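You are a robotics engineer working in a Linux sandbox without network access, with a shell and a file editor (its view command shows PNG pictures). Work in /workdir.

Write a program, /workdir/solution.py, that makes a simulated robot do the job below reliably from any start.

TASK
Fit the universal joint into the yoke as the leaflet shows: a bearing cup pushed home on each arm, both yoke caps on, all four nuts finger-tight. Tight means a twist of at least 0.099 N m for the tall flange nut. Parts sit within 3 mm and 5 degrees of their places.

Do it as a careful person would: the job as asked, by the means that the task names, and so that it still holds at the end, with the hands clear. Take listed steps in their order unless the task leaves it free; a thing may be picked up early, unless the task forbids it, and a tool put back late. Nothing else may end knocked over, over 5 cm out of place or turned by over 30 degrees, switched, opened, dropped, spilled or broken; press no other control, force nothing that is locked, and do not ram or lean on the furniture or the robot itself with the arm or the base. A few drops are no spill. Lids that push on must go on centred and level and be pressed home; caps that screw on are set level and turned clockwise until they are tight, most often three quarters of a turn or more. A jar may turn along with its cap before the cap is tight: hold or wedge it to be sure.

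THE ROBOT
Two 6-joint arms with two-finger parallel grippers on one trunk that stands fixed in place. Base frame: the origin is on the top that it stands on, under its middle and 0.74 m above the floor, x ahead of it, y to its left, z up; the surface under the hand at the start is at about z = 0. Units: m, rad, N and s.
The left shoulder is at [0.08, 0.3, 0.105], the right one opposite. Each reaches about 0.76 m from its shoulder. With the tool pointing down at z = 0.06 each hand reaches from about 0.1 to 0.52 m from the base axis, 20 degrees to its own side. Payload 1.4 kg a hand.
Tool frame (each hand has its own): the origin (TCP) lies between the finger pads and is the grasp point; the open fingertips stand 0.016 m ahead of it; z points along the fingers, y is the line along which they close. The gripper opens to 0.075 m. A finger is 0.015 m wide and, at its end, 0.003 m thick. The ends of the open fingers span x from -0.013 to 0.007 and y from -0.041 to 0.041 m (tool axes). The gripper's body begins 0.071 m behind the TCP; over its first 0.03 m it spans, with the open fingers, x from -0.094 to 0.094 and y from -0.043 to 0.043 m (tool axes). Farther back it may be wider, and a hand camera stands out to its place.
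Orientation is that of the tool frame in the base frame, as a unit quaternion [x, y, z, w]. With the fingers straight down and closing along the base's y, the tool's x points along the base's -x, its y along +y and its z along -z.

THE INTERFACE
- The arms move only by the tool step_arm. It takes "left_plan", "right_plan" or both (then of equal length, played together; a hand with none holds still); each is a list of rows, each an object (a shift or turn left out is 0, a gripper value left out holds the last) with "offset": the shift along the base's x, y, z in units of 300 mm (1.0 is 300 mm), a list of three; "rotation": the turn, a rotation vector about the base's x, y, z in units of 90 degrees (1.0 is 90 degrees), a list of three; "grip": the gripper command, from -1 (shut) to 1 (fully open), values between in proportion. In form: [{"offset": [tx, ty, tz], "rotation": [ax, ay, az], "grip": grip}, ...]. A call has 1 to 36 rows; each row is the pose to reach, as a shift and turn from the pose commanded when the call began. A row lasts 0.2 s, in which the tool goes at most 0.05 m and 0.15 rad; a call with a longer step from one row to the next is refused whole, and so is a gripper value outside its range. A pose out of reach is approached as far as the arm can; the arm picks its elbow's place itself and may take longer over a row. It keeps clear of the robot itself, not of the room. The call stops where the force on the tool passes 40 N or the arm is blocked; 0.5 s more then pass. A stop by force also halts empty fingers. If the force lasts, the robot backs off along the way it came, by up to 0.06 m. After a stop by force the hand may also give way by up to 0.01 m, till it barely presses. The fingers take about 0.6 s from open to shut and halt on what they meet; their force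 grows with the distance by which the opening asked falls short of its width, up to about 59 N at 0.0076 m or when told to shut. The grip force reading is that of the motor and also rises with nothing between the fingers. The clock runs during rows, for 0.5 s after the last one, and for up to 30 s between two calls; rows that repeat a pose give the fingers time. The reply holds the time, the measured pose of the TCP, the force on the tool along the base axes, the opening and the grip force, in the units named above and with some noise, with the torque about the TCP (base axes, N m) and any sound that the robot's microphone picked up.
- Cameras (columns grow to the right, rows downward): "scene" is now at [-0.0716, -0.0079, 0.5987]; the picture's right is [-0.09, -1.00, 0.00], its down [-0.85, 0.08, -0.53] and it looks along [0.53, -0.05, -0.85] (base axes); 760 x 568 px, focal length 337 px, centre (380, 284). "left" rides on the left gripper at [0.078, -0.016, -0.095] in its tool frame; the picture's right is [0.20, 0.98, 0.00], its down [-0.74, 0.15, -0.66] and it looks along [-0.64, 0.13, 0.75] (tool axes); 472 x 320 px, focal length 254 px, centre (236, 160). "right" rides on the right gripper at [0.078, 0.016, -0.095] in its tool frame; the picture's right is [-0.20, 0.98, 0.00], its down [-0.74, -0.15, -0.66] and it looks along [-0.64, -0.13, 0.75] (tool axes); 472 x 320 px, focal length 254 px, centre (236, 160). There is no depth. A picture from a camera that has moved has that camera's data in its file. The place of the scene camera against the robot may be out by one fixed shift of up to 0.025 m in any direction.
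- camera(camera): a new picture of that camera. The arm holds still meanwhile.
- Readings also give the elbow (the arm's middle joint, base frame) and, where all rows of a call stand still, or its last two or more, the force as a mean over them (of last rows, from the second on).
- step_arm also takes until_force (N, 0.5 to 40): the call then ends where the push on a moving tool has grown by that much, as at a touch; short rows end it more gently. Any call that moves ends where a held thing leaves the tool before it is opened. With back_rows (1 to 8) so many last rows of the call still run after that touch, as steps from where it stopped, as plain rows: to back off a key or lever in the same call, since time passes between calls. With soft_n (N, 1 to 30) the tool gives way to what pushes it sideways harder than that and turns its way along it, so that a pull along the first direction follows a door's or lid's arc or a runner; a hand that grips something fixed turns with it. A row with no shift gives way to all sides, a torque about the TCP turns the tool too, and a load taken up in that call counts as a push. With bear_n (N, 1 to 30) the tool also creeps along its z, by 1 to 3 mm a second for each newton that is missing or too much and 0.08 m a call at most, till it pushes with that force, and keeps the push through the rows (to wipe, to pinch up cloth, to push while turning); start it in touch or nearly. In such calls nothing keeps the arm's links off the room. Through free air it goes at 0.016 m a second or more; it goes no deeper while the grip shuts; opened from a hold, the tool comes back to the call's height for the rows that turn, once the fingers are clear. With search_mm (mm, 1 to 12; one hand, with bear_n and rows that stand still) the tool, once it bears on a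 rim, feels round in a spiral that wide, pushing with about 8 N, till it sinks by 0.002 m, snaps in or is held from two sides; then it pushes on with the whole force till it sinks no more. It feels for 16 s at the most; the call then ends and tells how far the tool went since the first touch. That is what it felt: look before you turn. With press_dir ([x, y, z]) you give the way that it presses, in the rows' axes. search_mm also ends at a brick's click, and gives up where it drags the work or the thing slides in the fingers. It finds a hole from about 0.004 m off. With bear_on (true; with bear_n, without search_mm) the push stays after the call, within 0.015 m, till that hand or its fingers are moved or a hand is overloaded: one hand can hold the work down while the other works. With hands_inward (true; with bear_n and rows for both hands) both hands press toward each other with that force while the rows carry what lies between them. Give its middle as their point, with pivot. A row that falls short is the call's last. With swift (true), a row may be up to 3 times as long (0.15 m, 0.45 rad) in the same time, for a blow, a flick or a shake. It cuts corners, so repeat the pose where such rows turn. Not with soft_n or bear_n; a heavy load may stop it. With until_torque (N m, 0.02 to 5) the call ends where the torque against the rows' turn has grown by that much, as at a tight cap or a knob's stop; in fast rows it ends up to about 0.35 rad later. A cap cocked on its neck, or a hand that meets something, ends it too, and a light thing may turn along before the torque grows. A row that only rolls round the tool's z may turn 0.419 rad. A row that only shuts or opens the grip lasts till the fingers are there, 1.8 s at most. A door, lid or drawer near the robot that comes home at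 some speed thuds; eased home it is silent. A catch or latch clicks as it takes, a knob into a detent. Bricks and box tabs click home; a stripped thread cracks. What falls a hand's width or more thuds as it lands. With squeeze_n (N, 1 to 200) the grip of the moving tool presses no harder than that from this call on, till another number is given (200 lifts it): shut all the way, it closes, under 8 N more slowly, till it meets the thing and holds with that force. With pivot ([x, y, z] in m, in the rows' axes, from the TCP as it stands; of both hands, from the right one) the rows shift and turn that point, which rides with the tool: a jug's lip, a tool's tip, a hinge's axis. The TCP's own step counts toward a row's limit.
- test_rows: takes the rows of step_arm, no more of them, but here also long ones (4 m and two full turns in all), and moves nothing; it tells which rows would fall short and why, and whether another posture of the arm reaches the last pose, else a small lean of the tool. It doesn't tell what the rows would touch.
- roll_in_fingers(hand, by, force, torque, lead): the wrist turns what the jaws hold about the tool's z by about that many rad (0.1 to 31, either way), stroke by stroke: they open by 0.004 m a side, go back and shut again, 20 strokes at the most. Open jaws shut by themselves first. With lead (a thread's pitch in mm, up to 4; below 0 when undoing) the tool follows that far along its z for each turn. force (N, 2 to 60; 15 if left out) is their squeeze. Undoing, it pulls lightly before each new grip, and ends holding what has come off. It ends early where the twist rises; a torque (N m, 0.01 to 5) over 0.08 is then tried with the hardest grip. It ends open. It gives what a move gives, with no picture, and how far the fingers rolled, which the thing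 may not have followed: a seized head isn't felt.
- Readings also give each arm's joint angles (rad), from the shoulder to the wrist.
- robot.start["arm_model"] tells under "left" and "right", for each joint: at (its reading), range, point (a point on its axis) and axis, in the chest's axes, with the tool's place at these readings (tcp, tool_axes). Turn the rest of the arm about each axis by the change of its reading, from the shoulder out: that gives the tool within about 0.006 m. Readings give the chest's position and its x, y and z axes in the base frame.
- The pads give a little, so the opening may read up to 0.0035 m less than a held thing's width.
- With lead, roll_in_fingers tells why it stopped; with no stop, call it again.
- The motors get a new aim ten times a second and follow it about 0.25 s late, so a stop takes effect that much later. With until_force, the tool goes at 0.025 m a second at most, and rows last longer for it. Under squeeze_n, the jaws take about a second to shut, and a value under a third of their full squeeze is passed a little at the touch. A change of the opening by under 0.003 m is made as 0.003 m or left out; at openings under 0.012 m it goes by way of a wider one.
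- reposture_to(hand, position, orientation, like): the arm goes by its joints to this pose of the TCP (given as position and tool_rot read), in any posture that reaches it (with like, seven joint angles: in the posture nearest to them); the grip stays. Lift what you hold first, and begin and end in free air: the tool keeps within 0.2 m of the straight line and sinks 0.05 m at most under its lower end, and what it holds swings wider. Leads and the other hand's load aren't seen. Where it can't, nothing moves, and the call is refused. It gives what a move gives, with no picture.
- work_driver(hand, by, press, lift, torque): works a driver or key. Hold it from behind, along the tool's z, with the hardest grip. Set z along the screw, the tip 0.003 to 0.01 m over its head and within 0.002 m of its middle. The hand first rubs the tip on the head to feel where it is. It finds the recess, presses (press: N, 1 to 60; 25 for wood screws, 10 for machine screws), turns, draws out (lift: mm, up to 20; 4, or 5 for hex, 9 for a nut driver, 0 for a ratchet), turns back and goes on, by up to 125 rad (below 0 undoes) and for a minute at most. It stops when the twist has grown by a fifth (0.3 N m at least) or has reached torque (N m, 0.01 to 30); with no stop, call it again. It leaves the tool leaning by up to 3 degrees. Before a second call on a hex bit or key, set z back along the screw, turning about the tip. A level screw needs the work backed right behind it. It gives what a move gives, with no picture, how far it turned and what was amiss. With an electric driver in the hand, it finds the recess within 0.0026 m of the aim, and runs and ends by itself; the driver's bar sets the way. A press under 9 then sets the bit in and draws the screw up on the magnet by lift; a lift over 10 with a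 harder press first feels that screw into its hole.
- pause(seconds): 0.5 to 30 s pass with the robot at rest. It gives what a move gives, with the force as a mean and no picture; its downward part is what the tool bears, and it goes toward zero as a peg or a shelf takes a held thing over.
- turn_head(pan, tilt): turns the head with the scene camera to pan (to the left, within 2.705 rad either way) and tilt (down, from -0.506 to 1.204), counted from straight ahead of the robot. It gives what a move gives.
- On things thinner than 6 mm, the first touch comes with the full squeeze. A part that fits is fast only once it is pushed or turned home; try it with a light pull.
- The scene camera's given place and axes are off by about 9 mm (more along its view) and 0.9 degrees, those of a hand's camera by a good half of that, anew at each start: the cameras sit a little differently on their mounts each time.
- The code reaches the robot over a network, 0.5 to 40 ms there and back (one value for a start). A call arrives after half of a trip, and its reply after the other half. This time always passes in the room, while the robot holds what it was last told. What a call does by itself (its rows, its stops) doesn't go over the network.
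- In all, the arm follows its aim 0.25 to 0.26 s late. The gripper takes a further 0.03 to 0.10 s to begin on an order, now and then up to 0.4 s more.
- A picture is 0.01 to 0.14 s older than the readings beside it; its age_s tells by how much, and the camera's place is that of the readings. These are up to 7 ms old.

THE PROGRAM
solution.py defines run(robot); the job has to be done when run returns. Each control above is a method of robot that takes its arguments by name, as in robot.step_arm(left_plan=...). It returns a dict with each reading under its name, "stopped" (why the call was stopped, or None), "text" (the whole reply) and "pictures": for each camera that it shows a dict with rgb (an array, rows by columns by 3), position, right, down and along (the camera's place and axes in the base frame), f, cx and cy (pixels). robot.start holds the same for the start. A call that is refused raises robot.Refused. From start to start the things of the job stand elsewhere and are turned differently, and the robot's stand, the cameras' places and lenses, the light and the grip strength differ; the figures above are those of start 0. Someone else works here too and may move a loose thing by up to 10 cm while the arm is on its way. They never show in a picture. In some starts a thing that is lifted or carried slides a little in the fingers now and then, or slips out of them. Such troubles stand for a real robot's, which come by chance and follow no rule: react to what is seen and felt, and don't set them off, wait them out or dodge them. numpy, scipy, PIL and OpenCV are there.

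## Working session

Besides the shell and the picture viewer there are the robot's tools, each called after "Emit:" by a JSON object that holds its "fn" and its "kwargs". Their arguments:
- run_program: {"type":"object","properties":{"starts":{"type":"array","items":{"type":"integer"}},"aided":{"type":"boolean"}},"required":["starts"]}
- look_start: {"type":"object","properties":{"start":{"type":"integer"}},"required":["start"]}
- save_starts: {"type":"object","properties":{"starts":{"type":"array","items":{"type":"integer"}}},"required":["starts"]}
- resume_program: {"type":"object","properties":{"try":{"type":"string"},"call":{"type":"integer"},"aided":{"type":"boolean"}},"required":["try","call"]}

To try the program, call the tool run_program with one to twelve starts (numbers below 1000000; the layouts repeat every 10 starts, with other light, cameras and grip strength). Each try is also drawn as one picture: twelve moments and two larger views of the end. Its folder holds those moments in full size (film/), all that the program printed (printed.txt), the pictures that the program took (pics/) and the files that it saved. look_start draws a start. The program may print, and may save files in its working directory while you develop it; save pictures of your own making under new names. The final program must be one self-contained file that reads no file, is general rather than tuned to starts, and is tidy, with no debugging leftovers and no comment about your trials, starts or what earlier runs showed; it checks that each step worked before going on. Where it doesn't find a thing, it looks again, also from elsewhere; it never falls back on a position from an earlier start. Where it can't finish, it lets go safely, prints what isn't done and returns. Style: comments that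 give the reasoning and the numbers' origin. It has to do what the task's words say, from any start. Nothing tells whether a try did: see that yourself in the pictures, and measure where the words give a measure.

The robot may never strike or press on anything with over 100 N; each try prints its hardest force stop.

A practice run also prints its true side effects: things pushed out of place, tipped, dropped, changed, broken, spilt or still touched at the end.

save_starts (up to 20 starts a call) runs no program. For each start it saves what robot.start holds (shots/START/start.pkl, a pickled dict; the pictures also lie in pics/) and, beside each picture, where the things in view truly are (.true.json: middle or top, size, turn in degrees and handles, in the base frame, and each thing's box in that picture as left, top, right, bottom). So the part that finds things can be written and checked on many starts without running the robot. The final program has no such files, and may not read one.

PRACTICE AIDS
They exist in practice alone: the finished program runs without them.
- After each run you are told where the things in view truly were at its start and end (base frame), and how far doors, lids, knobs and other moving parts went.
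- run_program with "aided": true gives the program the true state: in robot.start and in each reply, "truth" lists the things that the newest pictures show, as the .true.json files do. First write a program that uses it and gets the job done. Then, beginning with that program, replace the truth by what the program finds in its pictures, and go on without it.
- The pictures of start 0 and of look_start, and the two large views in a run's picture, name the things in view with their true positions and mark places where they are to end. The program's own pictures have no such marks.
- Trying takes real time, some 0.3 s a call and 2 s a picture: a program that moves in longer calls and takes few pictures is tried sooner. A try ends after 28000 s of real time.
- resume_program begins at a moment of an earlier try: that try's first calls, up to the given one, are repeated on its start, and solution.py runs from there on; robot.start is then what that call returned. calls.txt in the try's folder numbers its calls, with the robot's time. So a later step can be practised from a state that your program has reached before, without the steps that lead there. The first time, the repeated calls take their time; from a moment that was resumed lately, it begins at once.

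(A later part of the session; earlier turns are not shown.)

```bash
cd /workdir && wc -l src/*.py && cat src/bench.py
```

```text
   325 src/arm.py
   349 src/bench.py
   154 src/dbg.py
    28 src/draw.py
   200 src/geo.py
   560 src/job.py
   149 src/kinds.py
   192 src/parts.py
   408 src/plan.py
   220 src/scout.py
   244 src/vision.py
  2829 total


# ---------------------------------------------------------------- the bench

CELL = 0.004
MAP_CORNER, MAP_CELLS = np.array([-0.5, -1.0]), (350, 500)      # all that the arms can reach
UNSEEN, GREEN, WOOD, PLATE, DARK, LIGHT, STAIN = range(7)       # the last three: a blob, of metal or not
AXIS = pose(AXIS_HEIGHT * MM * EZ)


def opened(mask, pixels):
    """The mask without what is narrower than so many pixels."""
    return cv2.morphologyEx(mask.astype(np.uint8), cv2.MORPH_OPEN, np.ones((pixels, pixels), np.uint8)) > 0


def grown(mask, pixels):
    return cv2.dilate(mask.astype(np.uint8), np.ones((2 * pixels + 1,) * 2, np.uint8)) > 0


def distance_from(mask):
    """Each cell's distance from the marked ones, below 0 among them."""
    outside, inside = (cv2.distanceTransform(m.astype(np.uint8), cv2.DIST_L2, 5) for m in (~mask, mask))
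    return np.clip(outside - inside, -500, 500) * CELL


def nearest_value(values, known):
    """For each cell, the value of the nearest known one."""
    return values[tuple(ndimage.distance_transform_edt(~known, return_distances=False, return_indices=True))]


def column_distance(beside, above):
    return np.hypot(np.maximum(beside, 0), np.maximum(above, 0)) + np.minimum(np.maximum(beside, above), 0)


def settled(place, before):
    """A part that has slid and turned on the bench to about this place has kept its height and its tilt."""
    step = gap(before, place)
    return nudged(before, step * [1, 1, 0, 0, 0, 1])


class Thing:
    def __init__(self, kind, place):
        self.kind, self.place = kind, place


class Bench:
    """What stands and lies round the robot, as the pictures have shown it.

    All places count from the yoke as the scene camera first showed it; each hand is tied to that.
    """

    def __init__(self, yoke):
        self.yoke, self.leaflet = yoke, []
        self.fitted, self.loose = [], []        # things in the yoke, and those that were seen from close by
        self.firm = []                          # fitted things that have no play left: they are marks, like the yoke
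        self.cells = np.dstack([*(np.indices(MAP_CELLS) * CELL + MAP_CORNER[:, None, None]),
                                np.full(MAP_CELLS, BOARD_TOP * MM)])
        self.labels = np.full(MAP_CELLS, UNSEEN, np.uint8)
        self.top, self.walls = np.ones(MAP_CELLS, bool), np.zeros(MAP_CELLS, bool)
        self.swept = {kind: np.zeros(MAP_CELLS, np.uint8) for kind in KINDS}       # how often it was sought there in vain
        self.layers = []

    def index(self, points):
        return tuple(np.clip(((points[..., :2] - MAP_CORNER) / CELL + 0.5).astype(int), 0, np.array(MAP_CELLS) - 1).T)

    def near(self, point, radius):
        return np.linalg.norm(self.cells[..., :2] - point[:2], axis=-1) < radius

    def assembly(self, without=None):
        return [(YOKE, self.yoke)] + [(thing.kind.shape, thing.place) for thing in self.fitted if thing is not without]

    def above_plate(self):
        return [(YOKE_ABOVE_PLATE, self.yoke)] + self.assembly()[1:]

    def sample(self, picture, image):
        """An image's value at each cell; 0 where the cell is out of view or seen too flatly."""
        offsets = self.cells - picture.camera[:3, 3]
        values = cv2.remap(image.astype(np.uint8), picture.project(self.cells).astype(np.float32), None, cv2.INTER_NEAREST)
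        return values * (np.linalg.norm(offsets, axis=-1) < -2.6 * offsets[..., 2]) * (offsets @ picture.camera[:3, 2] > 0.02)

    # ---- tall things

    def gather(self, pictures, test, hidden, robot):
        """For each cell: 1 where a test of its pixel holds, -1 where it does not, 0 where no picture shows it."""
        found = np.zeros(MAP_CELLS, np.uint8)
        for picture in pictures:
            values = self.sample(picture, (1 + test(picture)) * ~picture.cover(hidden, 0.012, robot))
            found = np.where(found > 0, found, values)
        return np.array([0, -1, 1], np.float32)[found]

    def find_leaflet(self, pictures, robot):
        """Its foot is a straight edge, 420 mm long, that faces the yoke and has bench past both ends."""
        bare = self.gather(pictures, lambda picture: picture.map("ground") > -0.2, self.assembly(), robot)
        around, best = self.cells[..., :2] - self.yoke[:2, 3], 0.5
        away, window = np.linalg.norm(around, axis=-1), np.dstack(np.indices((131, 131)) - 65) * CELL / MM
        for yaw in np.arange(-180, 0, 2) * DEG:
            u, v = np.moveaxis(window @ turn(yaw * EZ)[:2, :2], 2, 0)
            zones = [(abs(u) < 205) & (abs(v - 14) < 12), (abs(u) < 205) & (abs(v + 14) < 12),
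                     (abs(abs(u) - 228) < 14) & (abs(v - 10) < 8)]
            kernel = sum(share * zone / zone.sum() for share, zone in zip((-0.4, 0.3, 0.3), zones))
            scores = cv2.filter2D(bare, -1, kernel) * (away < 0.42) * (around @ turn(yaw * EZ)[:2, 1] > 0.7 * away)
            if scores.max() > best:
                best, foot = scores.max(), self.cells[np.unravel_index(scores.argmax(), MAP_CELLS)] * [1, 1, 0]
                self.leaflet = [(LEAFLET, lying_at(foot, yaw) @ pose(-LEAFLET.corners[:, 1].min() * EY))]

    def find_walls(self, pictures, robot, shoulders):
        """Whatever else is wide and pale is taken to be tall. The floor is browner than the walls.

        Past the bench's edge a far wall seems to be near, so the 0.2 m in which the elbows swing are left out.
        """
        def is_pale(picture):
            tint = cv2.blur(picture.tint, (7, 7))
            return (np.abs(tint[..., 0] - 0.08) < 0.115) & (tint[..., 1] < -0.12) & (picture.light > 0.45)

        green = opened(self.gather(pictures, lambda picture: picture.like("green") > 0.5, self.leaflet, robot) > 0, 8)
        outline = cv2.convexHull(cv2.findNonZero(green.astype(np.uint8)))
        self.top = cv2.fillConvexPoly(np.zeros(MAP_CELLS, np.uint8), outline, 1) > 0
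        pale = self.gather(pictures, is_pale, self.assembly() + self.leaflet, robot)
        beyond = nearest_value(pale, (pale != 0) & ~grown(self.top, 5)) > 0
        swing = np.any([self.near(shoulder, 0.2) for shoulder in shoulders], axis=0)
        self.walls = opened(np.where(self.top, pale > 0, beyond) & ~swing, 16)
        self.refresh()

    # ---- low things

    def chart(self, picture):
        """Enter what a picture shows: bare bench, and blobs small enough to be a part."""
        grounds = np.array([picture.like("green", 1.3), picture.like("wood"), picture.like("blue")])
        labels = (GREEN + grounds.argmax(0)).astype(np.uint8)
        # Bright metal mirrors the colour it lies on, but it stands out from the light around it.
        pixels_a_mm = picture.f * MM / picture.camera[2, 3]
        usual = cv2.medianBlur(np.clip(picture.light * 80, 0, 255).astype(np.uint8), 2 * int(20 * pixels_a_mm) + 1) / 80
        odd = (grounds.max(0) < 0.3) | (picture.light < 0.3) | (np.abs(picture.light - usual) > 0.3 * usual + 0.05)
        stroke = max(2, int(2.5 * pixels_a_mm))
        odd = ~opened(~opened(odd, 2), stroke)
        hidden = picture.cover(self.above_plate(), 0.002) | picture.cover(self.leaflet, 0.006)
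        known = picture.cover([(thing.kind.shape, thing.place) for thing in self.loose], 0.006)
        cut = picture.cover(picture.fingers(), 0.002)
        cut[:2], cut[-2:], cut[:, :2], cut[:, -2:] = True, True, True, True
        count, blobs, boxes, middles = cv2.connectedComponentsWithStats(
            opened(odd & ~hidden & ~known & ~cut, stroke + 1).astype(np.uint8))
        depths = carry(inverse(picture.camera), picture.on_level(middles, 0.008))[:, 2]
        unsure = boxes[:, 2:4].max(1) * depths / picture.f > 0.11      # the spider is the widest part, 77 mm
        unsure[blobs[grown(cut, 2)]], unsure[0] = True, False
        # From close by even a nut shows some 20 square mm of plain grey; from afar its colour runs with the bench's.
        grey = np.bincount(blobs.ravel(), (picture.like("grey") > 0.5).ravel()) * (depths / picture.f) ** 2
        metal = (grey > 10 * MM * MM) | (depths > 0.35)
        labels[blobs > 0] = np.where(metal[blobs], np.where(picture.light < 0.75, DARK, LIGHT), STAIN)[blobs > 0]
        labels[hidden | known | cut | grown(unsure[blobs], stroke)] = UNSEEN
        seen = self.sample(picture, labels)
        self.labels = np.where(seen > 0, seen, self.labels)
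        self.refresh()

    def clear_round(self, thing):
        """From now on the thing's own shape stands for it, and for its blob."""
        close = self.near(thing.place[:3, 3], thing.kind.shape.reach + 0.03)
        close[close] = thing.kind.shape.distance(carry(inverse(thing.place), self.cells[close])) < 0.02
        self.labels[close] = nearest_value(self.labels, np.isin(self.labels, (GREEN, WOOD, PLATE)))[close]
        self.refresh()

    def enter(self, thing):
        if thing:
            self.loose = [other for other in self.loose if size((other.place - thing.place)[:3, 3]) > 0.012] + [thing]
            self.clear_round(thing)

    def known(self, kind):
        return [thing for thing in self.loose if thing.kind is kind]

    def forget(self, point, radius):
        """What lies there is no longer known; the board is taken to be where it was."""
        self.labels[self.near(point, radius) & (self.labels != WOOD)] = UNSEEN
        for counts in self.swept.values():
            counts[self.near(point, radius)] = 0
        dropped = [thing for thing in self.loose if size((thing.place[:3, 3] - point)[:2]) < radius + thing.kind.shape.reach]
        for thing in dropped:
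            self.labels[self.near(thing.place[:3, 3], thing.kind.shape.reach)] = UNSEEN
            self.loose.remove(thing)
        self.refresh()

    def hiding_places(self, kind, hint):
        """Points where a part may lie without a blob, and what speaks against each.

        The likeliest are those that no picture has shown, for a nut the yoke's shaded plate, and for a cup the board,
        which it mirrors.
        """
        likely = opened((self.labels == UNSEEN) | ((self.labels == WOOD) & (kind is CUPS)), 4)
        points = self.cells[::4, ::4][(self.top & ~self.walls)[::4, ::4]]
        for shape, place in self.above_plate() + self.leaflet:
            points = points[shape.distance(carry(inverse(place), points + 0.004 * EZ)) > 0.006]
        on_plate = YOKE.distance(carry(inverse(self.yoke), points)) < 0
        likely = np.where(on_plate, kind is NUTS, likely[self.index(points)])
        return zip(points, np.where(likely, 1.3, 2.5) + 2 * np.linalg.norm(points - hint, axis=1))

    def refresh(self):
        """Distances from the walls, from the board, and from where a part does or may lie (27 mm at most)."""
        low = opened(self.labels == UNSEEN, 3) | (self.labels >= DARK)
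        self.layers = [(distance_from(self.walls) - 0.015, 9.0), (distance_from(low), 0.027),
                       (distance_from(opened(self.labels == WOOD, 4)), BOARD_TOP * MM)]

    def footing(self, picture, shape, place):
        """A part's pose moved along the line of sight to the height of what shows round its foot."""
        ray, lowest = (place - picture.camera)[:3, 3], carry(place, shape.corners)[:, 2].min()
        moved = {top: pose(ray * (top * MM - lowest) / ray[2]) @ place for top in (0, BOARD_TOP, PLATE_TOP)}
        if (np.abs((inverse(self.yoke) @ moved[PLATE_TOP])[:2, 3]) < YOKE.pieces[0][0].max(0)[:2] + MM).all():
            return moved[PLATE_TOP]
        ring = circle([*moved[BOARD_TOP][:2, 3], BOARD_TOP * MM], EZ, shape.reach + MM, 48)
        x, y = picture.project(ring[picture.visible(ring, self.assembly() + [(shape, moved[BOARD_TOP])])]).astype(int).T
        return moved[BOARD_TOP if picture.like("wood")[y, x].sum() > picture.like("green")[y, x].sum() else 0]

    def blobs(self):
        """Each blob's middle, and the labels of its cells."""
        count, blobs = cv2.connectedComponents(grown((self.labels >= DARK) & self.top, 1).astype(np.uint8))
        for k in range(1, count):
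            cells = (blobs == k) & (self.labels >= DARK)
            if cells.sum() >= 4:
                yield self.cells[cells].mean(0), self.labels[cells]

    def glimpses(self, kind):
        """Each blob's middle, and how unlike that kind of part it is in size and shade."""
        for middle, labels in self.blobs():
            light = np.mean(labels == LIGHT)
            shade = light if kind is CAPS else max(0.0, 1 - 4 * light)
            if (labels == STAIN).all():
                shade = 0.3 if kind is CUPS else 1.6        # a cup may mirror the board all over
            yield middle, abs(math.log(len(labels) * CELL ** 2 / kind.area)) + 1.5 * shade

    def locate(self, picture, kind, place, radius, tilts=(), spread=20, tries=1):
        """The merit and the match of a loose part that shows within so many metres of a pose.

        Along the line of sight it may be off by the spread (mm). With a merit above 1 the part is there.
        A large part counts for more, as its edges are less likely to fit by chance.
        """
        pieces, others, ray = single(kind.shape), self.assembly(), (place - picture.camera)[:3, 3]
        turns = [angle * DEG * EZ for angle in (-4, 0, 4)] + list(tilts)
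        places = [nudged(place, np.r_[unit(ray) * depth * MM, vector]) for depth in (-4, 0, 4) for vector in turns]
        firmness, results = belief([spread, spread, 2.5], [10, 10, 5] if len(tilts) else [0.7, 0.7, 5]), [(0.0, None)]
        for _, start in picture.search(pieces, places, 2 + int(radius * picture.f / size(ray)), others, alone=True)[:tries]:
            match = picture.fit(pieces, start, pose(place[:3, 3], start[:3, :3]), firmness, others)
            score = picture.slide(picture.template(pieces, match.place, others, alone=True), 0)[0]
            if match.count > 30:
                results.append((match.share + score + 0.11 * math.log(kind.area / NUTS.area), match))
        return max(results, key=lambda result: result[0])

    def sweep(self, picture, kind):
        """Scores and points where a close picture looks like this kind of part, blob or no blob; the best of each tile."""
        bare, others = picture.seen_from(picture.camera), [(thing.kind.shape, thing.place) for thing in self.loose]
        bare.counting = ~picture.cover(self.above_plate() + self.leaflet + others + picture.fingers(), 0.002)
        for pixel in grid(range(40, picture.extent[0], 80), range(40, picture.extent[1], 80)):
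            foot = picture.on_level(pixel, 0.01) - 0.006 * EZ
            if size(foot - picture.camera[:3, 3]) < 0.33:
                places = [lying_at(foot, yaw) @ rest for rest, period in kind.rests for yaw in np.arange(0, period, 15 * DEG)]
                for score, place in bare.search(single(kind.shape), places, 40, alone=True)[:1]:
                    x, y = picture.project(place[:3, 3]).astype(int)
                    if picture.inside(np.array([x, y])) and bare.counting[y, x]:
                        yield score, place[:3, 3]

    def identify(self, picture, point, sought=None, allowance=0.0):
        """The part that a close picture shows at about this point, or None. It may lean on something.

        One of the kind sought may fall short in merit by the allowance. A cap needs more: the board's edge is much like one.
        """
        pixel, guesses = picture.project(point), []
        radius = int(0.022 * picture.f / size(point - picture.camera[:3, 3]))
        for kind in (kind for kind in KINDS if sum(thing.kind is kind for thing in self.fitted) < kind.count):
            found = []
            for rest, period in kind.looks:
                foot = picture.on_level(pixel, rest[2, 3] + 0.004) - rest[2, 3] * EZ     # between bench and board
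                places = [lying_at(foot, yaw) @ rest for yaw in np.arange(0, period, 10 * DEG)]
                found += picture.search(single(kind.shape), places, radius, self.assembly(), alone=True)[:2]
            for _, start in sorted(found, key=lambda entry: -entry[0])[:4]:
                start = self.footing(picture, kind.shape, start)
                merit, match = self.locate(picture, kind, start, 0.003)
                if match and YOKE.distance(carry(inverse(self.yoke), match.place[None, :3, 3]))[0] > 3 * MM:    # no bolt head
                    # A part that is half hidden, or a lying nut, is a few lines that many things have.
                    merit -= 0.5 * np.mean(~picture.visible(carry(start, kind.shape.corners), self.assembly()))
                    merit -= 0.1 * (kind is NUTS and abs(start[2, 2]) < 0.5)
                    guesses.append((merit, kind, settled(match.place, start)))
        merit, kind, place = max(guesses, key=lambda guess: guess[0], default=(0, None, None))
        if 0.6 < merit < 1.25:
            tilts = np.vstack([circle((0, 0, 0), EZ, angle * DEG, 8) for angle in (20, 40)])
            leaning, match = self.locate(picture, kind, place, 0.006, tilts)
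            if leaning > max(merit, 1) + 0.2:
                merit, place = leaning, self.footing(picture, kind.shape, match.place)
        return Thing(kind, place) if merit > 1 + 0.25 * (kind is CAPS) - allowance * (kind is sought) else None

    def borne(self, picture, shape, place):
        """A pose moved along the line of sight to the first spot where the yoke, or a part in it, bears it; or None."""
        shifts = np.arange(-0.05, 0.05, MM)[:, None] * unit((place - picture.camera)[:3, 3])
        points = carry(place, np.vstack([shape.corners, shape.spots])) + np.array([shifts, shifts - 3 * MM * EZ])[:, :, None]
        room, lowered = np.min([other.distance(carry(inverse(T), points.reshape(-1, 3))) for other, T in self.assembly()],
                               axis=0).reshape(points.shape[:3]).min(2)
        spots = np.flatnonzero((np.abs(room) < 1.2 * MM) & (lowered < room - 2 * MM))
        return pose(shifts[spots[0]]) @ place if len(spots) else None

    def perched(self, picture, kind):
        """A part of this kind that a close picture shows on top of the yoke, or None. It has to hide the edges behind it."""
        guesses = []
        for spot in carry(self.yoke, grid((-33, 0, 33), (-24, 0, 24), [AXIS_HEIGHT + 12]) * MM):
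            places = [lying_at(spot, yaw) @ rest for rest, period in kind.looks for yaw in np.arange(0, period, 15 * DEG)]
            radius = int(0.016 * picture.f / size(spot - picture.camera[:3, 3]))
            for _, start in picture.search(single(kind.shape), places, radius)[:3]:
                start = self.borne(picture, kind.shape, start)
                merit, match = (0, None) if start is None else self.locate(picture, kind, start, 0.002)
                if match:
                    guesses.append((merit, picture.shows_through(kind.shape, match.place, self.assembly()), settled(match.place, start)))
        return guesses

    def sight(self, picture, expected, carried=(), rough=False):
        """The yoke as a hand's picture shows it. The hand is off by a few mm; if rough, by up to 6 degrees and 20 mm."""
        pieces = single(YOKE) + [(thing.kind.shape, inverse(self.yoke) @ thing.place) for thing in self.firm]
        others = [(thing.kind.shape, thing.place) for thing in self.fitted if thing not in self.firm] + list(carried)
        depths, angles, pixels, firmness, reaches = (((-20, -10, 0, 10, 20), (-6, 0, 6), 70, belief(20, 4), (10, 8, 6, 4, 3, 2, 2))
                                                     if rough else ((-4, 0, 4), (0,), 16, belief(3, 0.5), (3, 3, 2, 2)))
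        places = [pose(picture.camera[:3, 2] * depth * MM) @ expected @ spin(angle * DEG * EZ) for depth in depths for angle in angles]
        starts = [start for _, start in picture.search(pieces, places, pixels, others, level=False)[:3 if rough else 2]]
        return max((picture.fit(pieces, start, expected, firmness, others, reaches) for start in starts or [expected]),
                   key=lambda match: match.share)

    # ---- room

    def distance(self, points, without=None):
        """How far each point is from the bench and from all on it. What is known less well counts as nearer."""
        room, cells = points[:, 2].copy(), self.index(points)
        for beside, top in self.layers:
            room = np.minimum(room, column_distance(beside[cells], points[:, 2] - top))
        solids = [(*solid, 0.0) for solid in self.assembly(without)] + [(*solid, 0.008) for solid in self.leaflet]
        for thing in self.loose:
            if thing is not without:
                solids.append((thing.kind.shape, thing.place, 0.002))
            if thing.kind is CUPS and 0.019 < thing.place[2, 3] < 0.03:
                solids.append((CRADLE, lying_at(thing.place[:3, 3], heading(thing.place[:3, 0])), 0.0))
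        for shape, place, doubt in solids:
            near = np.flatnonzero(np.linalg.norm(points - place[:3, 3], axis=1) - shape.reach - doubt < np.minimum(room, 0.09))
            room[near] = np.minimum(room[near], shape.distance(carry(inverse(place), points[near])) - doubt)
        return room


def find_yoke(picture):
    """The best match of the yoke round any yellow blob (its rest for the spider), or None."""
    _, _, boxes, middles = cv2.connectedComponentsWithStats((picture.like("yellow", 1.3) > 0.4).astype(np.uint8))
    found = []
    for middle in middles[1:][boxes[1:, 4] > 30]:
        point = picture.on_level(middle, (AXIS_HEIGHT - 12) * MM) * [1, 1, 0]
        if size(point) < 0.6:
            found += picture.search(single(YOKE), [lying_at(point, yaw * DEG) for yaw in range(-180, 0, 6)], 8)[:1]
    score, start = max(found, key=lambda entry: entry[0], default=(0, None))
    if score < 0.12:
        return None
    return picture.fit(single(YOKE), start, start, belief([20, 20, 15], [0.5, 0.5, 10]), reaches=(4, 3, 3, 2, 2)).place
```

```bash
cd /workdir && cat src/scout.py && cat tools/t124.py && cat tools/lib.py
```

```text
# ---------------------------------------------------------------- finding things

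SEARCH_RADIUS = 0.55        # round the yoke; what lies farther off belongs to the next work place
TRUE_SHARE = 0.62           # of the yoke's edges; a wrong fit finds up to 0.6 of them, a right one about 0.8


class Scout:
    """Finds things: first from the head, then from close by with a hand's camera."""

    def __init__(self, robot):
        self.link = Link(robot)
        self.hands = [Hand(self.link, side) for side in ("right", "left")]
        self.busy = None            # the hand that is not parked
        self.errand = None          # that hand, and the pose it was last sent to
        self.held = None            # the part in it; its place is the part's pose in the tool's frame
        self.visits = []            # (point, camera's place) of the latest close pictures
        self.searched = []          # points that were searched in vain from close by
        self.head_error, self.bench, self.room = np.eye(4), None, None

    # ---- from the head

    def head_picture(self, pan):
        self.link.do("turn_head", pan=pan, tilt=1.1)
        return Picture(self.link.do("camera", camera="scene")["pictures"]["scene"])

    def survey(self):
        """Find the yoke, take it to stand level on the bench, and map what is round it."""
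        start = self.link.now["pictures"]
        pictures = [Picture(start["scene"]), self.head_picture(0.6), self.head_picture(-0.9)]
        for picture in pictures + [Picture(start[hand.side]) for hand in self.hands]:
            seen = find_yoke(picture)
            if seen is not None:
                break
        else:
            raise Trouble("the yoke is nowhere to be seen")
        yoke = lying_at(seen[:3, 3] * [1, 1, 0], heading(seen[:3, 0]))
        if picture in pictures:
            self.head_error = inverse(picture.told) @ yoke @ inverse(seen) @ picture.told
        self.bench = Bench(yoke)
        self.room = Room(self.hands, self.bench)
        pictures = [self.levelled(picture) for picture in pictures]
        self.bench.find_leaflet(pictures, self.room.outline())
        self.bench.find_walls(pictures, self.room.outline(), [hand.chain.base for hand in self.hands])
        for picture in pictures[::-1]:
            self.bench.chart(picture)
        for hand in self.hands:
            hand.home = self.room.waiting_posture(hand)
            if size(hand.home - hand.motors) > DEG:
                hand.run([hand.home] * 2)

    def levelled(self, picture):
        """A head picture with its camera put where the yoke shows it to be."""
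        yoke, picture.camera = self.bench.yoke, picture.told @ self.head_error
        match = picture.fit(single(YOKE), yoke, yoke, belief([8, 8, 3], [0.2, 0.2, 1]), self.bench.assembly()[1:],
                            reaches=(8, 6, 4, 3, 2, 2))
        if match.share > 0.45:
            picture.camera = yoke @ inverse(match.place) @ picture.camera
        return picture

    def rescan(self, point):
        self.bench.chart(self.levelled(self.head_picture(float(np.clip(heading(point + 0.2 * EX), -1.2, 1.2)))))

    # ---- getting about

    def load(self):
        return self.held and (self.held.kind.shape, self.held.place)

    def carried(self, picture):
        return [(self.held.kind.shape, picture.tool @ self.held.place)] if self.held else []

    def park(self):
        if self.busy:
            self.room.travel(self.busy, self.busy.from_motors(self.busy.home), OPENING)
        self.busy = None

    def go(self, hand, tool, width=None):
        if hand is not self.busy:
            self.park()
        self.busy, self.errand, hand.play = hand, (hand, tool), np.zeros(6)
        joints = hand.chain.solve(tool)
        if hand.margin(joints) < 0:
            raise Trouble("the place is out of reach")
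        self.room.travel(hand, joints, width, self.load())

    def views(self, hand, point, *distances, without=None):
        """Poses to look at a point from, their costs, and where the camera is in each."""
        tools, costs = self.room.views(hand, point, *distances)
        eyes = (tools @ hand.mount)[:, :3, 3]
        costs += 3 * in_the_way(self.bench.assembly(without) + self.bench.leaflet, point, eyes, 0.002)
        way = np.abs(hand.chain.solve(tools) - hand.joints) @ [0.2, 0.1, 0.1, 0.1, 0.1, 0.15]
        return tools, costs + way + 0.5 * (hand is not self.busy) + 0.7 * (not hand.calibrated), eyes

    def calibrate(self, hand):
        """Sight the yoke from postures as unlike as may be, and fit the arm's errors to that."""
        yoke, tried, sightings, pictures = self.bench.yoke, [], [], []
        other = self.hands[hand is self.hands[0]]
        while len(sightings) < 6 and len(tried) < 12:
            tools, costs, _ = self.views(hand, carry(yoke, 0.04 * EZ), (0.22, 0.26, 0.3))
            if not len(tools):
                break
            joints = hand.chain.solve(tools)
            if tried:
                apart = np.linalg.norm((joints[:, None] - tried) * [2, 1, 1, 1, 1, 0.3], axis=-1)
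                costs = 0.4 * costs - apart.min(1)
            tried.append(joints[costs.argmin()])
            try:
                self.go(hand, tools[costs.argmin()], OPENING)
            except Trouble as trouble:
                print(f"Sighting the yoke: {trouble}.")
                continue
            picture = hand.look(mend_mount=len(tried) < 4)
            match = Match(yoke, 0.0, 0)
            for _ in range(3):      # a fit that has locked on to some wrong edges is still the better start
                match = max(match, self.bench.sight(picture, match.place, rough=True), key=lambda one: one.share)
            if match.share > TRUE_SHARE:
                sightings.append((picture.motors, inverse(picture.camera) @ match.place))
                picture.camera = yoke @ inverse(sightings[-1][1])
                pictures.append(picture)
                misses = hand.calibrate(yoke, sightings, other if other.calibrated else None)
        if len(sightings) < 3 or np.median(misses) > 2 * MM:
            raise Trouble(f"the {hand.side} hand gets no clear sight of the yoke")
        hand.calibrated = True
        if not other.calibrated:
            other.chain.base = other.told_base + hand.chain.base - hand.told_base
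        for picture in pictures:
            self.bench.chart(picture)

    def look(self, hand):
        """A hand's picture, tied to the yoke where enough of that shows from close by."""
        picture, yoke = hand.look(), self.bench.yoke
        picture.tied = False
        if size(picture.camera[:3, 3] - yoke[:3, 3]) < 0.33:
            expected = picture.tool @ inverse(hand.chain.tool(hand.joints - hand.play)) @ yoke      # by the motors alone
            match = self.bench.sight(picture, expected, self.carried(picture))
            picture.tied = match.share > TRUE_SHARE and match.count > 40
            if picture.tied:
                hand.correct(picture, yoke, match.place)
        return picture

    def visit(self, point, without=None, across=None):
        """A close picture of a point from a side that is new, and across a direction; None if no hand gets there."""
        options = []
        for hand in self.hands:
            tools, costs, eyes = self.views(hand, point, without=without)
            for before, eye in self.visits:
                costs += 2 * (size(before - point) < 0.04) * np.exp(-((eyes - eye) ** 2).sum(1) / 0.1 ** 2)
            if across is not None:
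                costs += 3 * (unit(eyes - point) @ across) ** 2
            options += [Choice(cost, hand, place=tool) for cost, tool in zip(costs, tools)]
        best = cheapest(options)
        if best.hand and not best.hand.calibrated:
            self.calibrate(best.hand)
            return self.visit(point, without, across)
        self.visits.append((point, (best.place @ best.hand.mount)[:3, 3] if best.hand else point))
        if best.hand is None:
            return None
        self.go(best.hand, best.place, OPENING)
        return self.look(best.hand)

    # ---- searching

    def doubt(self, points, kind):
        """What speaks against looking at each point: its distance from the yoke, and earlier looks at it or over it."""
        away = np.linalg.norm(points[:, :2] - self.bench.yoke[:2, 3], axis=1)
        before = sum(np.exp(-((points - point)[:, :2] ** 2).sum(1) / 0.03 ** 2) for point in self.searched)
        before = before + 0.7 * self.bench.swept[kind][self.bench.index(points)]
        beside_robot = np.min([segment_distance(points, a, b) - radius for a, b, radius in self.room.frame(self.hands[0])], axis=0)
        return np.where((away < SEARCH_RADIUS) & (beside_robot > 0), 1.5 * away + before, np.inf)

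    def find(self, kind, hint):
        """A loose part of this kind; the hint, if any, is where one was last.

        Each look goes to the likeliest lead. The head looks now and then, as things may be moved.
        """
        bench = self.bench
        middle, leads = (bench.yoke[:3, 3], []) if hint is None else (hint, [(hint, -1.0)])
        for attempt in range(90):
            if bench.known(kind):
                return min(bench.known(kind), key=lambda thing: size(thing.place[:3, 3] - middle))
            if attempt % 30 == 29:
                self.forget(bench.yoke[:3, 3], SEARCH_RADIUS)
            if attempt % 4 == 2:
                self.rescan(middle)
            points, costs = (np.array(column) for column in zip(*leads, *bench.glimpses(kind), *bench.hiding_places(kind, middle)))
            self.inspect(points[np.argmin(costs + self.doubt(points, kind))], kind, min(0.004 * attempt, 0.24))
        raise DeadEnd(f"no {kind.name} is to be found")

    def inspect(self, point, kind, allowance=0.0):
        """Chart a close picture and name the blob that is nearest to the point. If that is not the part, try elsewhere in it.

        A nut has few edges and gets little merit. It is sought last, when any small blob of metal is likely to be one.
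        """
        self.searched.append(point)
        try:
            bench, picture = self.bench, self.visit(point + 0.006 * EZ)     # above the plate, which would hide it
        except Trouble as trouble:
            return print(f"Looking for a {kind.name}: {trouble}.")
        if picture is None:
            return
        bench.chart(picture)
        blobs = [blob for blob in bench.blobs() if size((blob[0] - point)[:2]) < 0.04]
        middle, labels = min(blobs, key=lambda blob: size(blob[0] - point), default=(point, STAIN))
        bench.enter(bench.identify(picture, middle, kind, allowance + 0.2 * (kind is NUTS and np.any(labels != STAIN))))
        if not bench.known(kind):
            spots = [spot for _, spot in sorted(bench.sweep(picture, kind), key=lambda entry: -entry[0])
                     if np.isfinite(self.doubt(spot[None], kind)[0])]
            for spot in [point] + spots[:2]:
                if not bench.known(kind) and size((spot - middle)[:2]) > 0.01:
                    bench.enter(bench.identify(picture, spot))
        if bench.known(kind):
            self.searched.pop()
        else:
            shown = bench.sample(picture, ~picture.cover(picture.fingers() + bench.above_plate() + bench.leaflet, 0.01))
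            bench.swept[kind] += shown * bench.near(picture.camera[:3, 3], 0.22)

    def forget(self, point, radius):
        self.searched = [other for other in self.searched if size((other - point)[:2]) > radius]
        self.bench.forget(point, radius)
exec(open('/workdir/tools/lib.py').read())
from multiprocessing import Pool
cv2.setNumThreads(1)
d=rundir(sys.argv[1]); f=ck(d,int(sys.argv[2])); b=f.bench; kind=globals()[sys.argv[3]]
def one(n):
    p=handpic(d,n); top=carry(b.yoke,0.09*EZ)
    if size(p.camera[:3,3]-top)>0.3 or not p.inside(p.project(top),25): return None
    m=b.sight(p,b.yoke)
    if m.share<0.62: return None
    p.camera=b.yoke@inverse(m.place)@p.camera; t=time.time()
    g=sorted(b.perched(p,kind),key=lambda g:g[1]*0.5-g[0])
    s=f'{n} d={size(p.camera[:3,3]-top):.2f} {time.time()-t:.1f}s '+' | '.join(f'{x[0]:.2f} th{x[1]:.2f} {fmt((inverse(b.yoke)@x[2])[:3,3]*1e3,0)}' for x in g[:4])
    c=p.project(top).astype(int); c=np.clip(c,(90,70),(472-90,320-70))
    return s,draw(p,[(kind.shape,g[0][2])] if g else [],3,(c[0]-90,c[1]-70,c[0]+90,c[1]+70),p.rgb),n
ns=[int(x[-8:-4]) for x in sorted(glob.glob(d+'/p[0-9]*.pkl'))]; ns=[n for n in ns if int(sys.argv[4])<=n<=int(sys.argv[5])]
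R=[r for r in Pool(4).map(one,ns) if r]
for r in R: print(r[0])
sheet([r[1] for r in R[:12]],'v/a.png',4,0.8,[r[2] for r in R[:12]])
exec(open('/workdir/tools/env.py').read())
from PIL import Image
def rundir(n):
    r=str(n).split('_'); return glob.glob(f'/workdir/runs/{int(r[0]):03d}_start'+(r[1] if r[1:] else '*'))[0]
def shot(d,n,side=None):
    f=glob.glob(f'{d}/pics/{n:03d}_{side or "*"}.png')[0]; j=json.load(open(f[:-4]+'.json')); j['rgb']=np.array(Image.open(f).convert('RGB')); return j
def handpic(d,n):
    m=pickle.load(open(f'{d}/p{n:04d}.pkl','rb')); m['shot']['rgb']=cv2.imdecode(m['shot']['rgb'],1); p=Picture(m['shot'],m['tint']); p.rgb=m['shot']['rgb']; p.motors=m['motors']; p.camera=m['camera']; p.tool=m['tool']
    p.in_front=[(FINGERS[s],inverse(m['mount'])@pose(s*m['width']/2*EY)) for s in (1,-1)]; p.meta=m; return p
import gzip
class _R: Refused=KeyError
class _U(pickle.Unpickler):
    def persistent_load(s,i): return _R() if i[0]=='robot' else globals()[i[1]] if i[0]=='g' else FINGERS[i[1]]
def ck(d,n):
    _,f=_U(gzip.open(f'{d}/ck_{n:04d}.pkl')).load(); f.bench.cells=Bench(f.bench.yoke).cells; f.bench.refresh(); f.bench.__dict__.setdefault('swept',Bench(f.bench.yoke).swept); [g.__dict__.setdefault('rejected',None) for g in f.goals]; f.__dict__.setdefault('searched',[]); f.room.__dict__.setdefault('leeway',0.0); f.room.__dict__.setdefault('stoppages',[]); f.room.__dict__.setdefault('chance',np.random.default_rng(0)); return f
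def parts(room,hand,joints,width,load=None,without=None):
    self=room
    hinges, _, tools = hand.chain.hinges(np.reshape(joints, (-1, 6)))
    centres, radii = hand.balls(joints, width); skin = finger_points(width)
    if load: skin = np.vstack([skin, carry(load[1], load[0].corners[::1 + len(load[0].corners) // 60])])
    points = np.concatenate([carry_each(tools, skin), centres], 1); radii = np.r_[np.zeros(len(skin)), radii]
    rm = self.bench.distance(points.reshape(-1, 3), without).reshape(points.shape[:2]) - radii
    some = np.r_[0:len(skin):5, len(skin):len(radii) - 4]
    own = [segment_distance(points[:, some], a, b) - radius - radii[some] for a, b, radius in self.frame(hand)]
    some, shoulder, elbow = some[:-7], hinges[:, 1, None], hinges[:, 2, None]
    own += [segment_distance(points[:, some], shoulder, end) - radius - radii[some] for end, radius in ((shoulder, 0.053), (elbow, 0.038))]
    other = self.hands[hand is self.hands[0]]
    (theirs,), their_radii = other.balls(other.from_motors(other.home))
    other_arm = np.linalg.norm(centres[:, :, None] - theirs, axis=-1) - radii[len(skin):, None] - their_radii
    return np.array([rm[:,:len(skin)].min(1),rm[:,len(skin):].min(1), other_arm.min((1, 2))] + [distance.min(1) for distance in own]).T*1e3
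PARTS='fingers body other foot knuckle mast Rplate Rpost Lplate Lpost shoulder upper'
def why(f,th,spare=SPARE,top=8):
    print(PARTS)
    for h in f.hands:
        G=th.kind.grasps; holds=(th.place@th.kind.symmetries@G.poses[:,None]); W=np.broadcast_to(G.widths[:,None],holds.shape[:2]).ravel(); holds=holds.reshape(-1,4,4)
        q=h.chain.solve(holds); q2=h.chain.solve(HOVER@holds); ok=(np.minimum(h.margin(q),h.margin(q2))>0.05)&(holds[:,2,2]<-0.45)&(abs(holds[:,2,1])<0.55); rows=[]
        for w in np.unique(W):
            s=ok&(W==w)
            if s.any(): rows+=list(zip(np.minimum(parts(f.room,h,q[s],min(w+spare,OPENING),without=th),parts(f.room,h,q2[s],min(w+spare,OPENING),without=th)),q[s],W[s]))
        rows.sort(key=lambda r:-r[0].min()); print(h.side,len(rows))
        for c,qq,w in rows[:top]: print('  ',fmt(c,0),fmt(qq/DEG,0),w)

def full_bench(yoke,n=10):
    b=Bench(yoke); G=list(plan_of_work(yoke))
    for g in G[:n]:
        pl=g.seat if g.kind is not NUTS else lying_at([*g.seat[:2,3],NUT_HOME],0)
        b.fitted.append(Thing(g.kind,pl))
    b.refresh(); return b
def cleanpic(d,n,bench,width=0.075):
    j=shot(d,n); side='left' if glob.glob(f'{d}/pics/{n:03d}_left.png') else 'right'; s=1 if side=='right' else -1
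    p=Picture(j); p.rgb=j['rgb']
    u,_,v=np.linalg.svd(np.array([[-0.2*s,0.98,0],[-0.74,-0.15*s,-0.66],[-0.64,-0.13*s,0.75]]).T); told=pose([0.078,0.016*s,-0.095],u@v)
    F=[(FINGERS[k],pose(k*width/2*EY)) for k in (1,-1)]; q=p.seen_from(told); best=Match(np.eye(4),0,0)
    for _,st in q.search(F,[pose(told[:3,2]*z*MM) for z in range(-12,13,4)],26,level=False)[:4]:
        best=max(best,q.fit(F,st,np.eye(4),belief(4,0.3),reaches=(6,4,3,2,2)),key=lambda m:m.share)
    mount=inverse(best.place)@told; p.in_front=[(sh,inverse(mount)@T) for sh,T in F]
    m=Match(bench.yoke,0,0)
    for _ in range(3): m=max(m,bench.sight(p,m.place,rough=True),key=lambda o:o.share)
    p.share=m.share; p.tied=m.share>0.6
    if p.tied: p.camera=bench.yoke@inverse(m.place)@p.camera
    p.tool=p.camera@inverse(mount); return p
```

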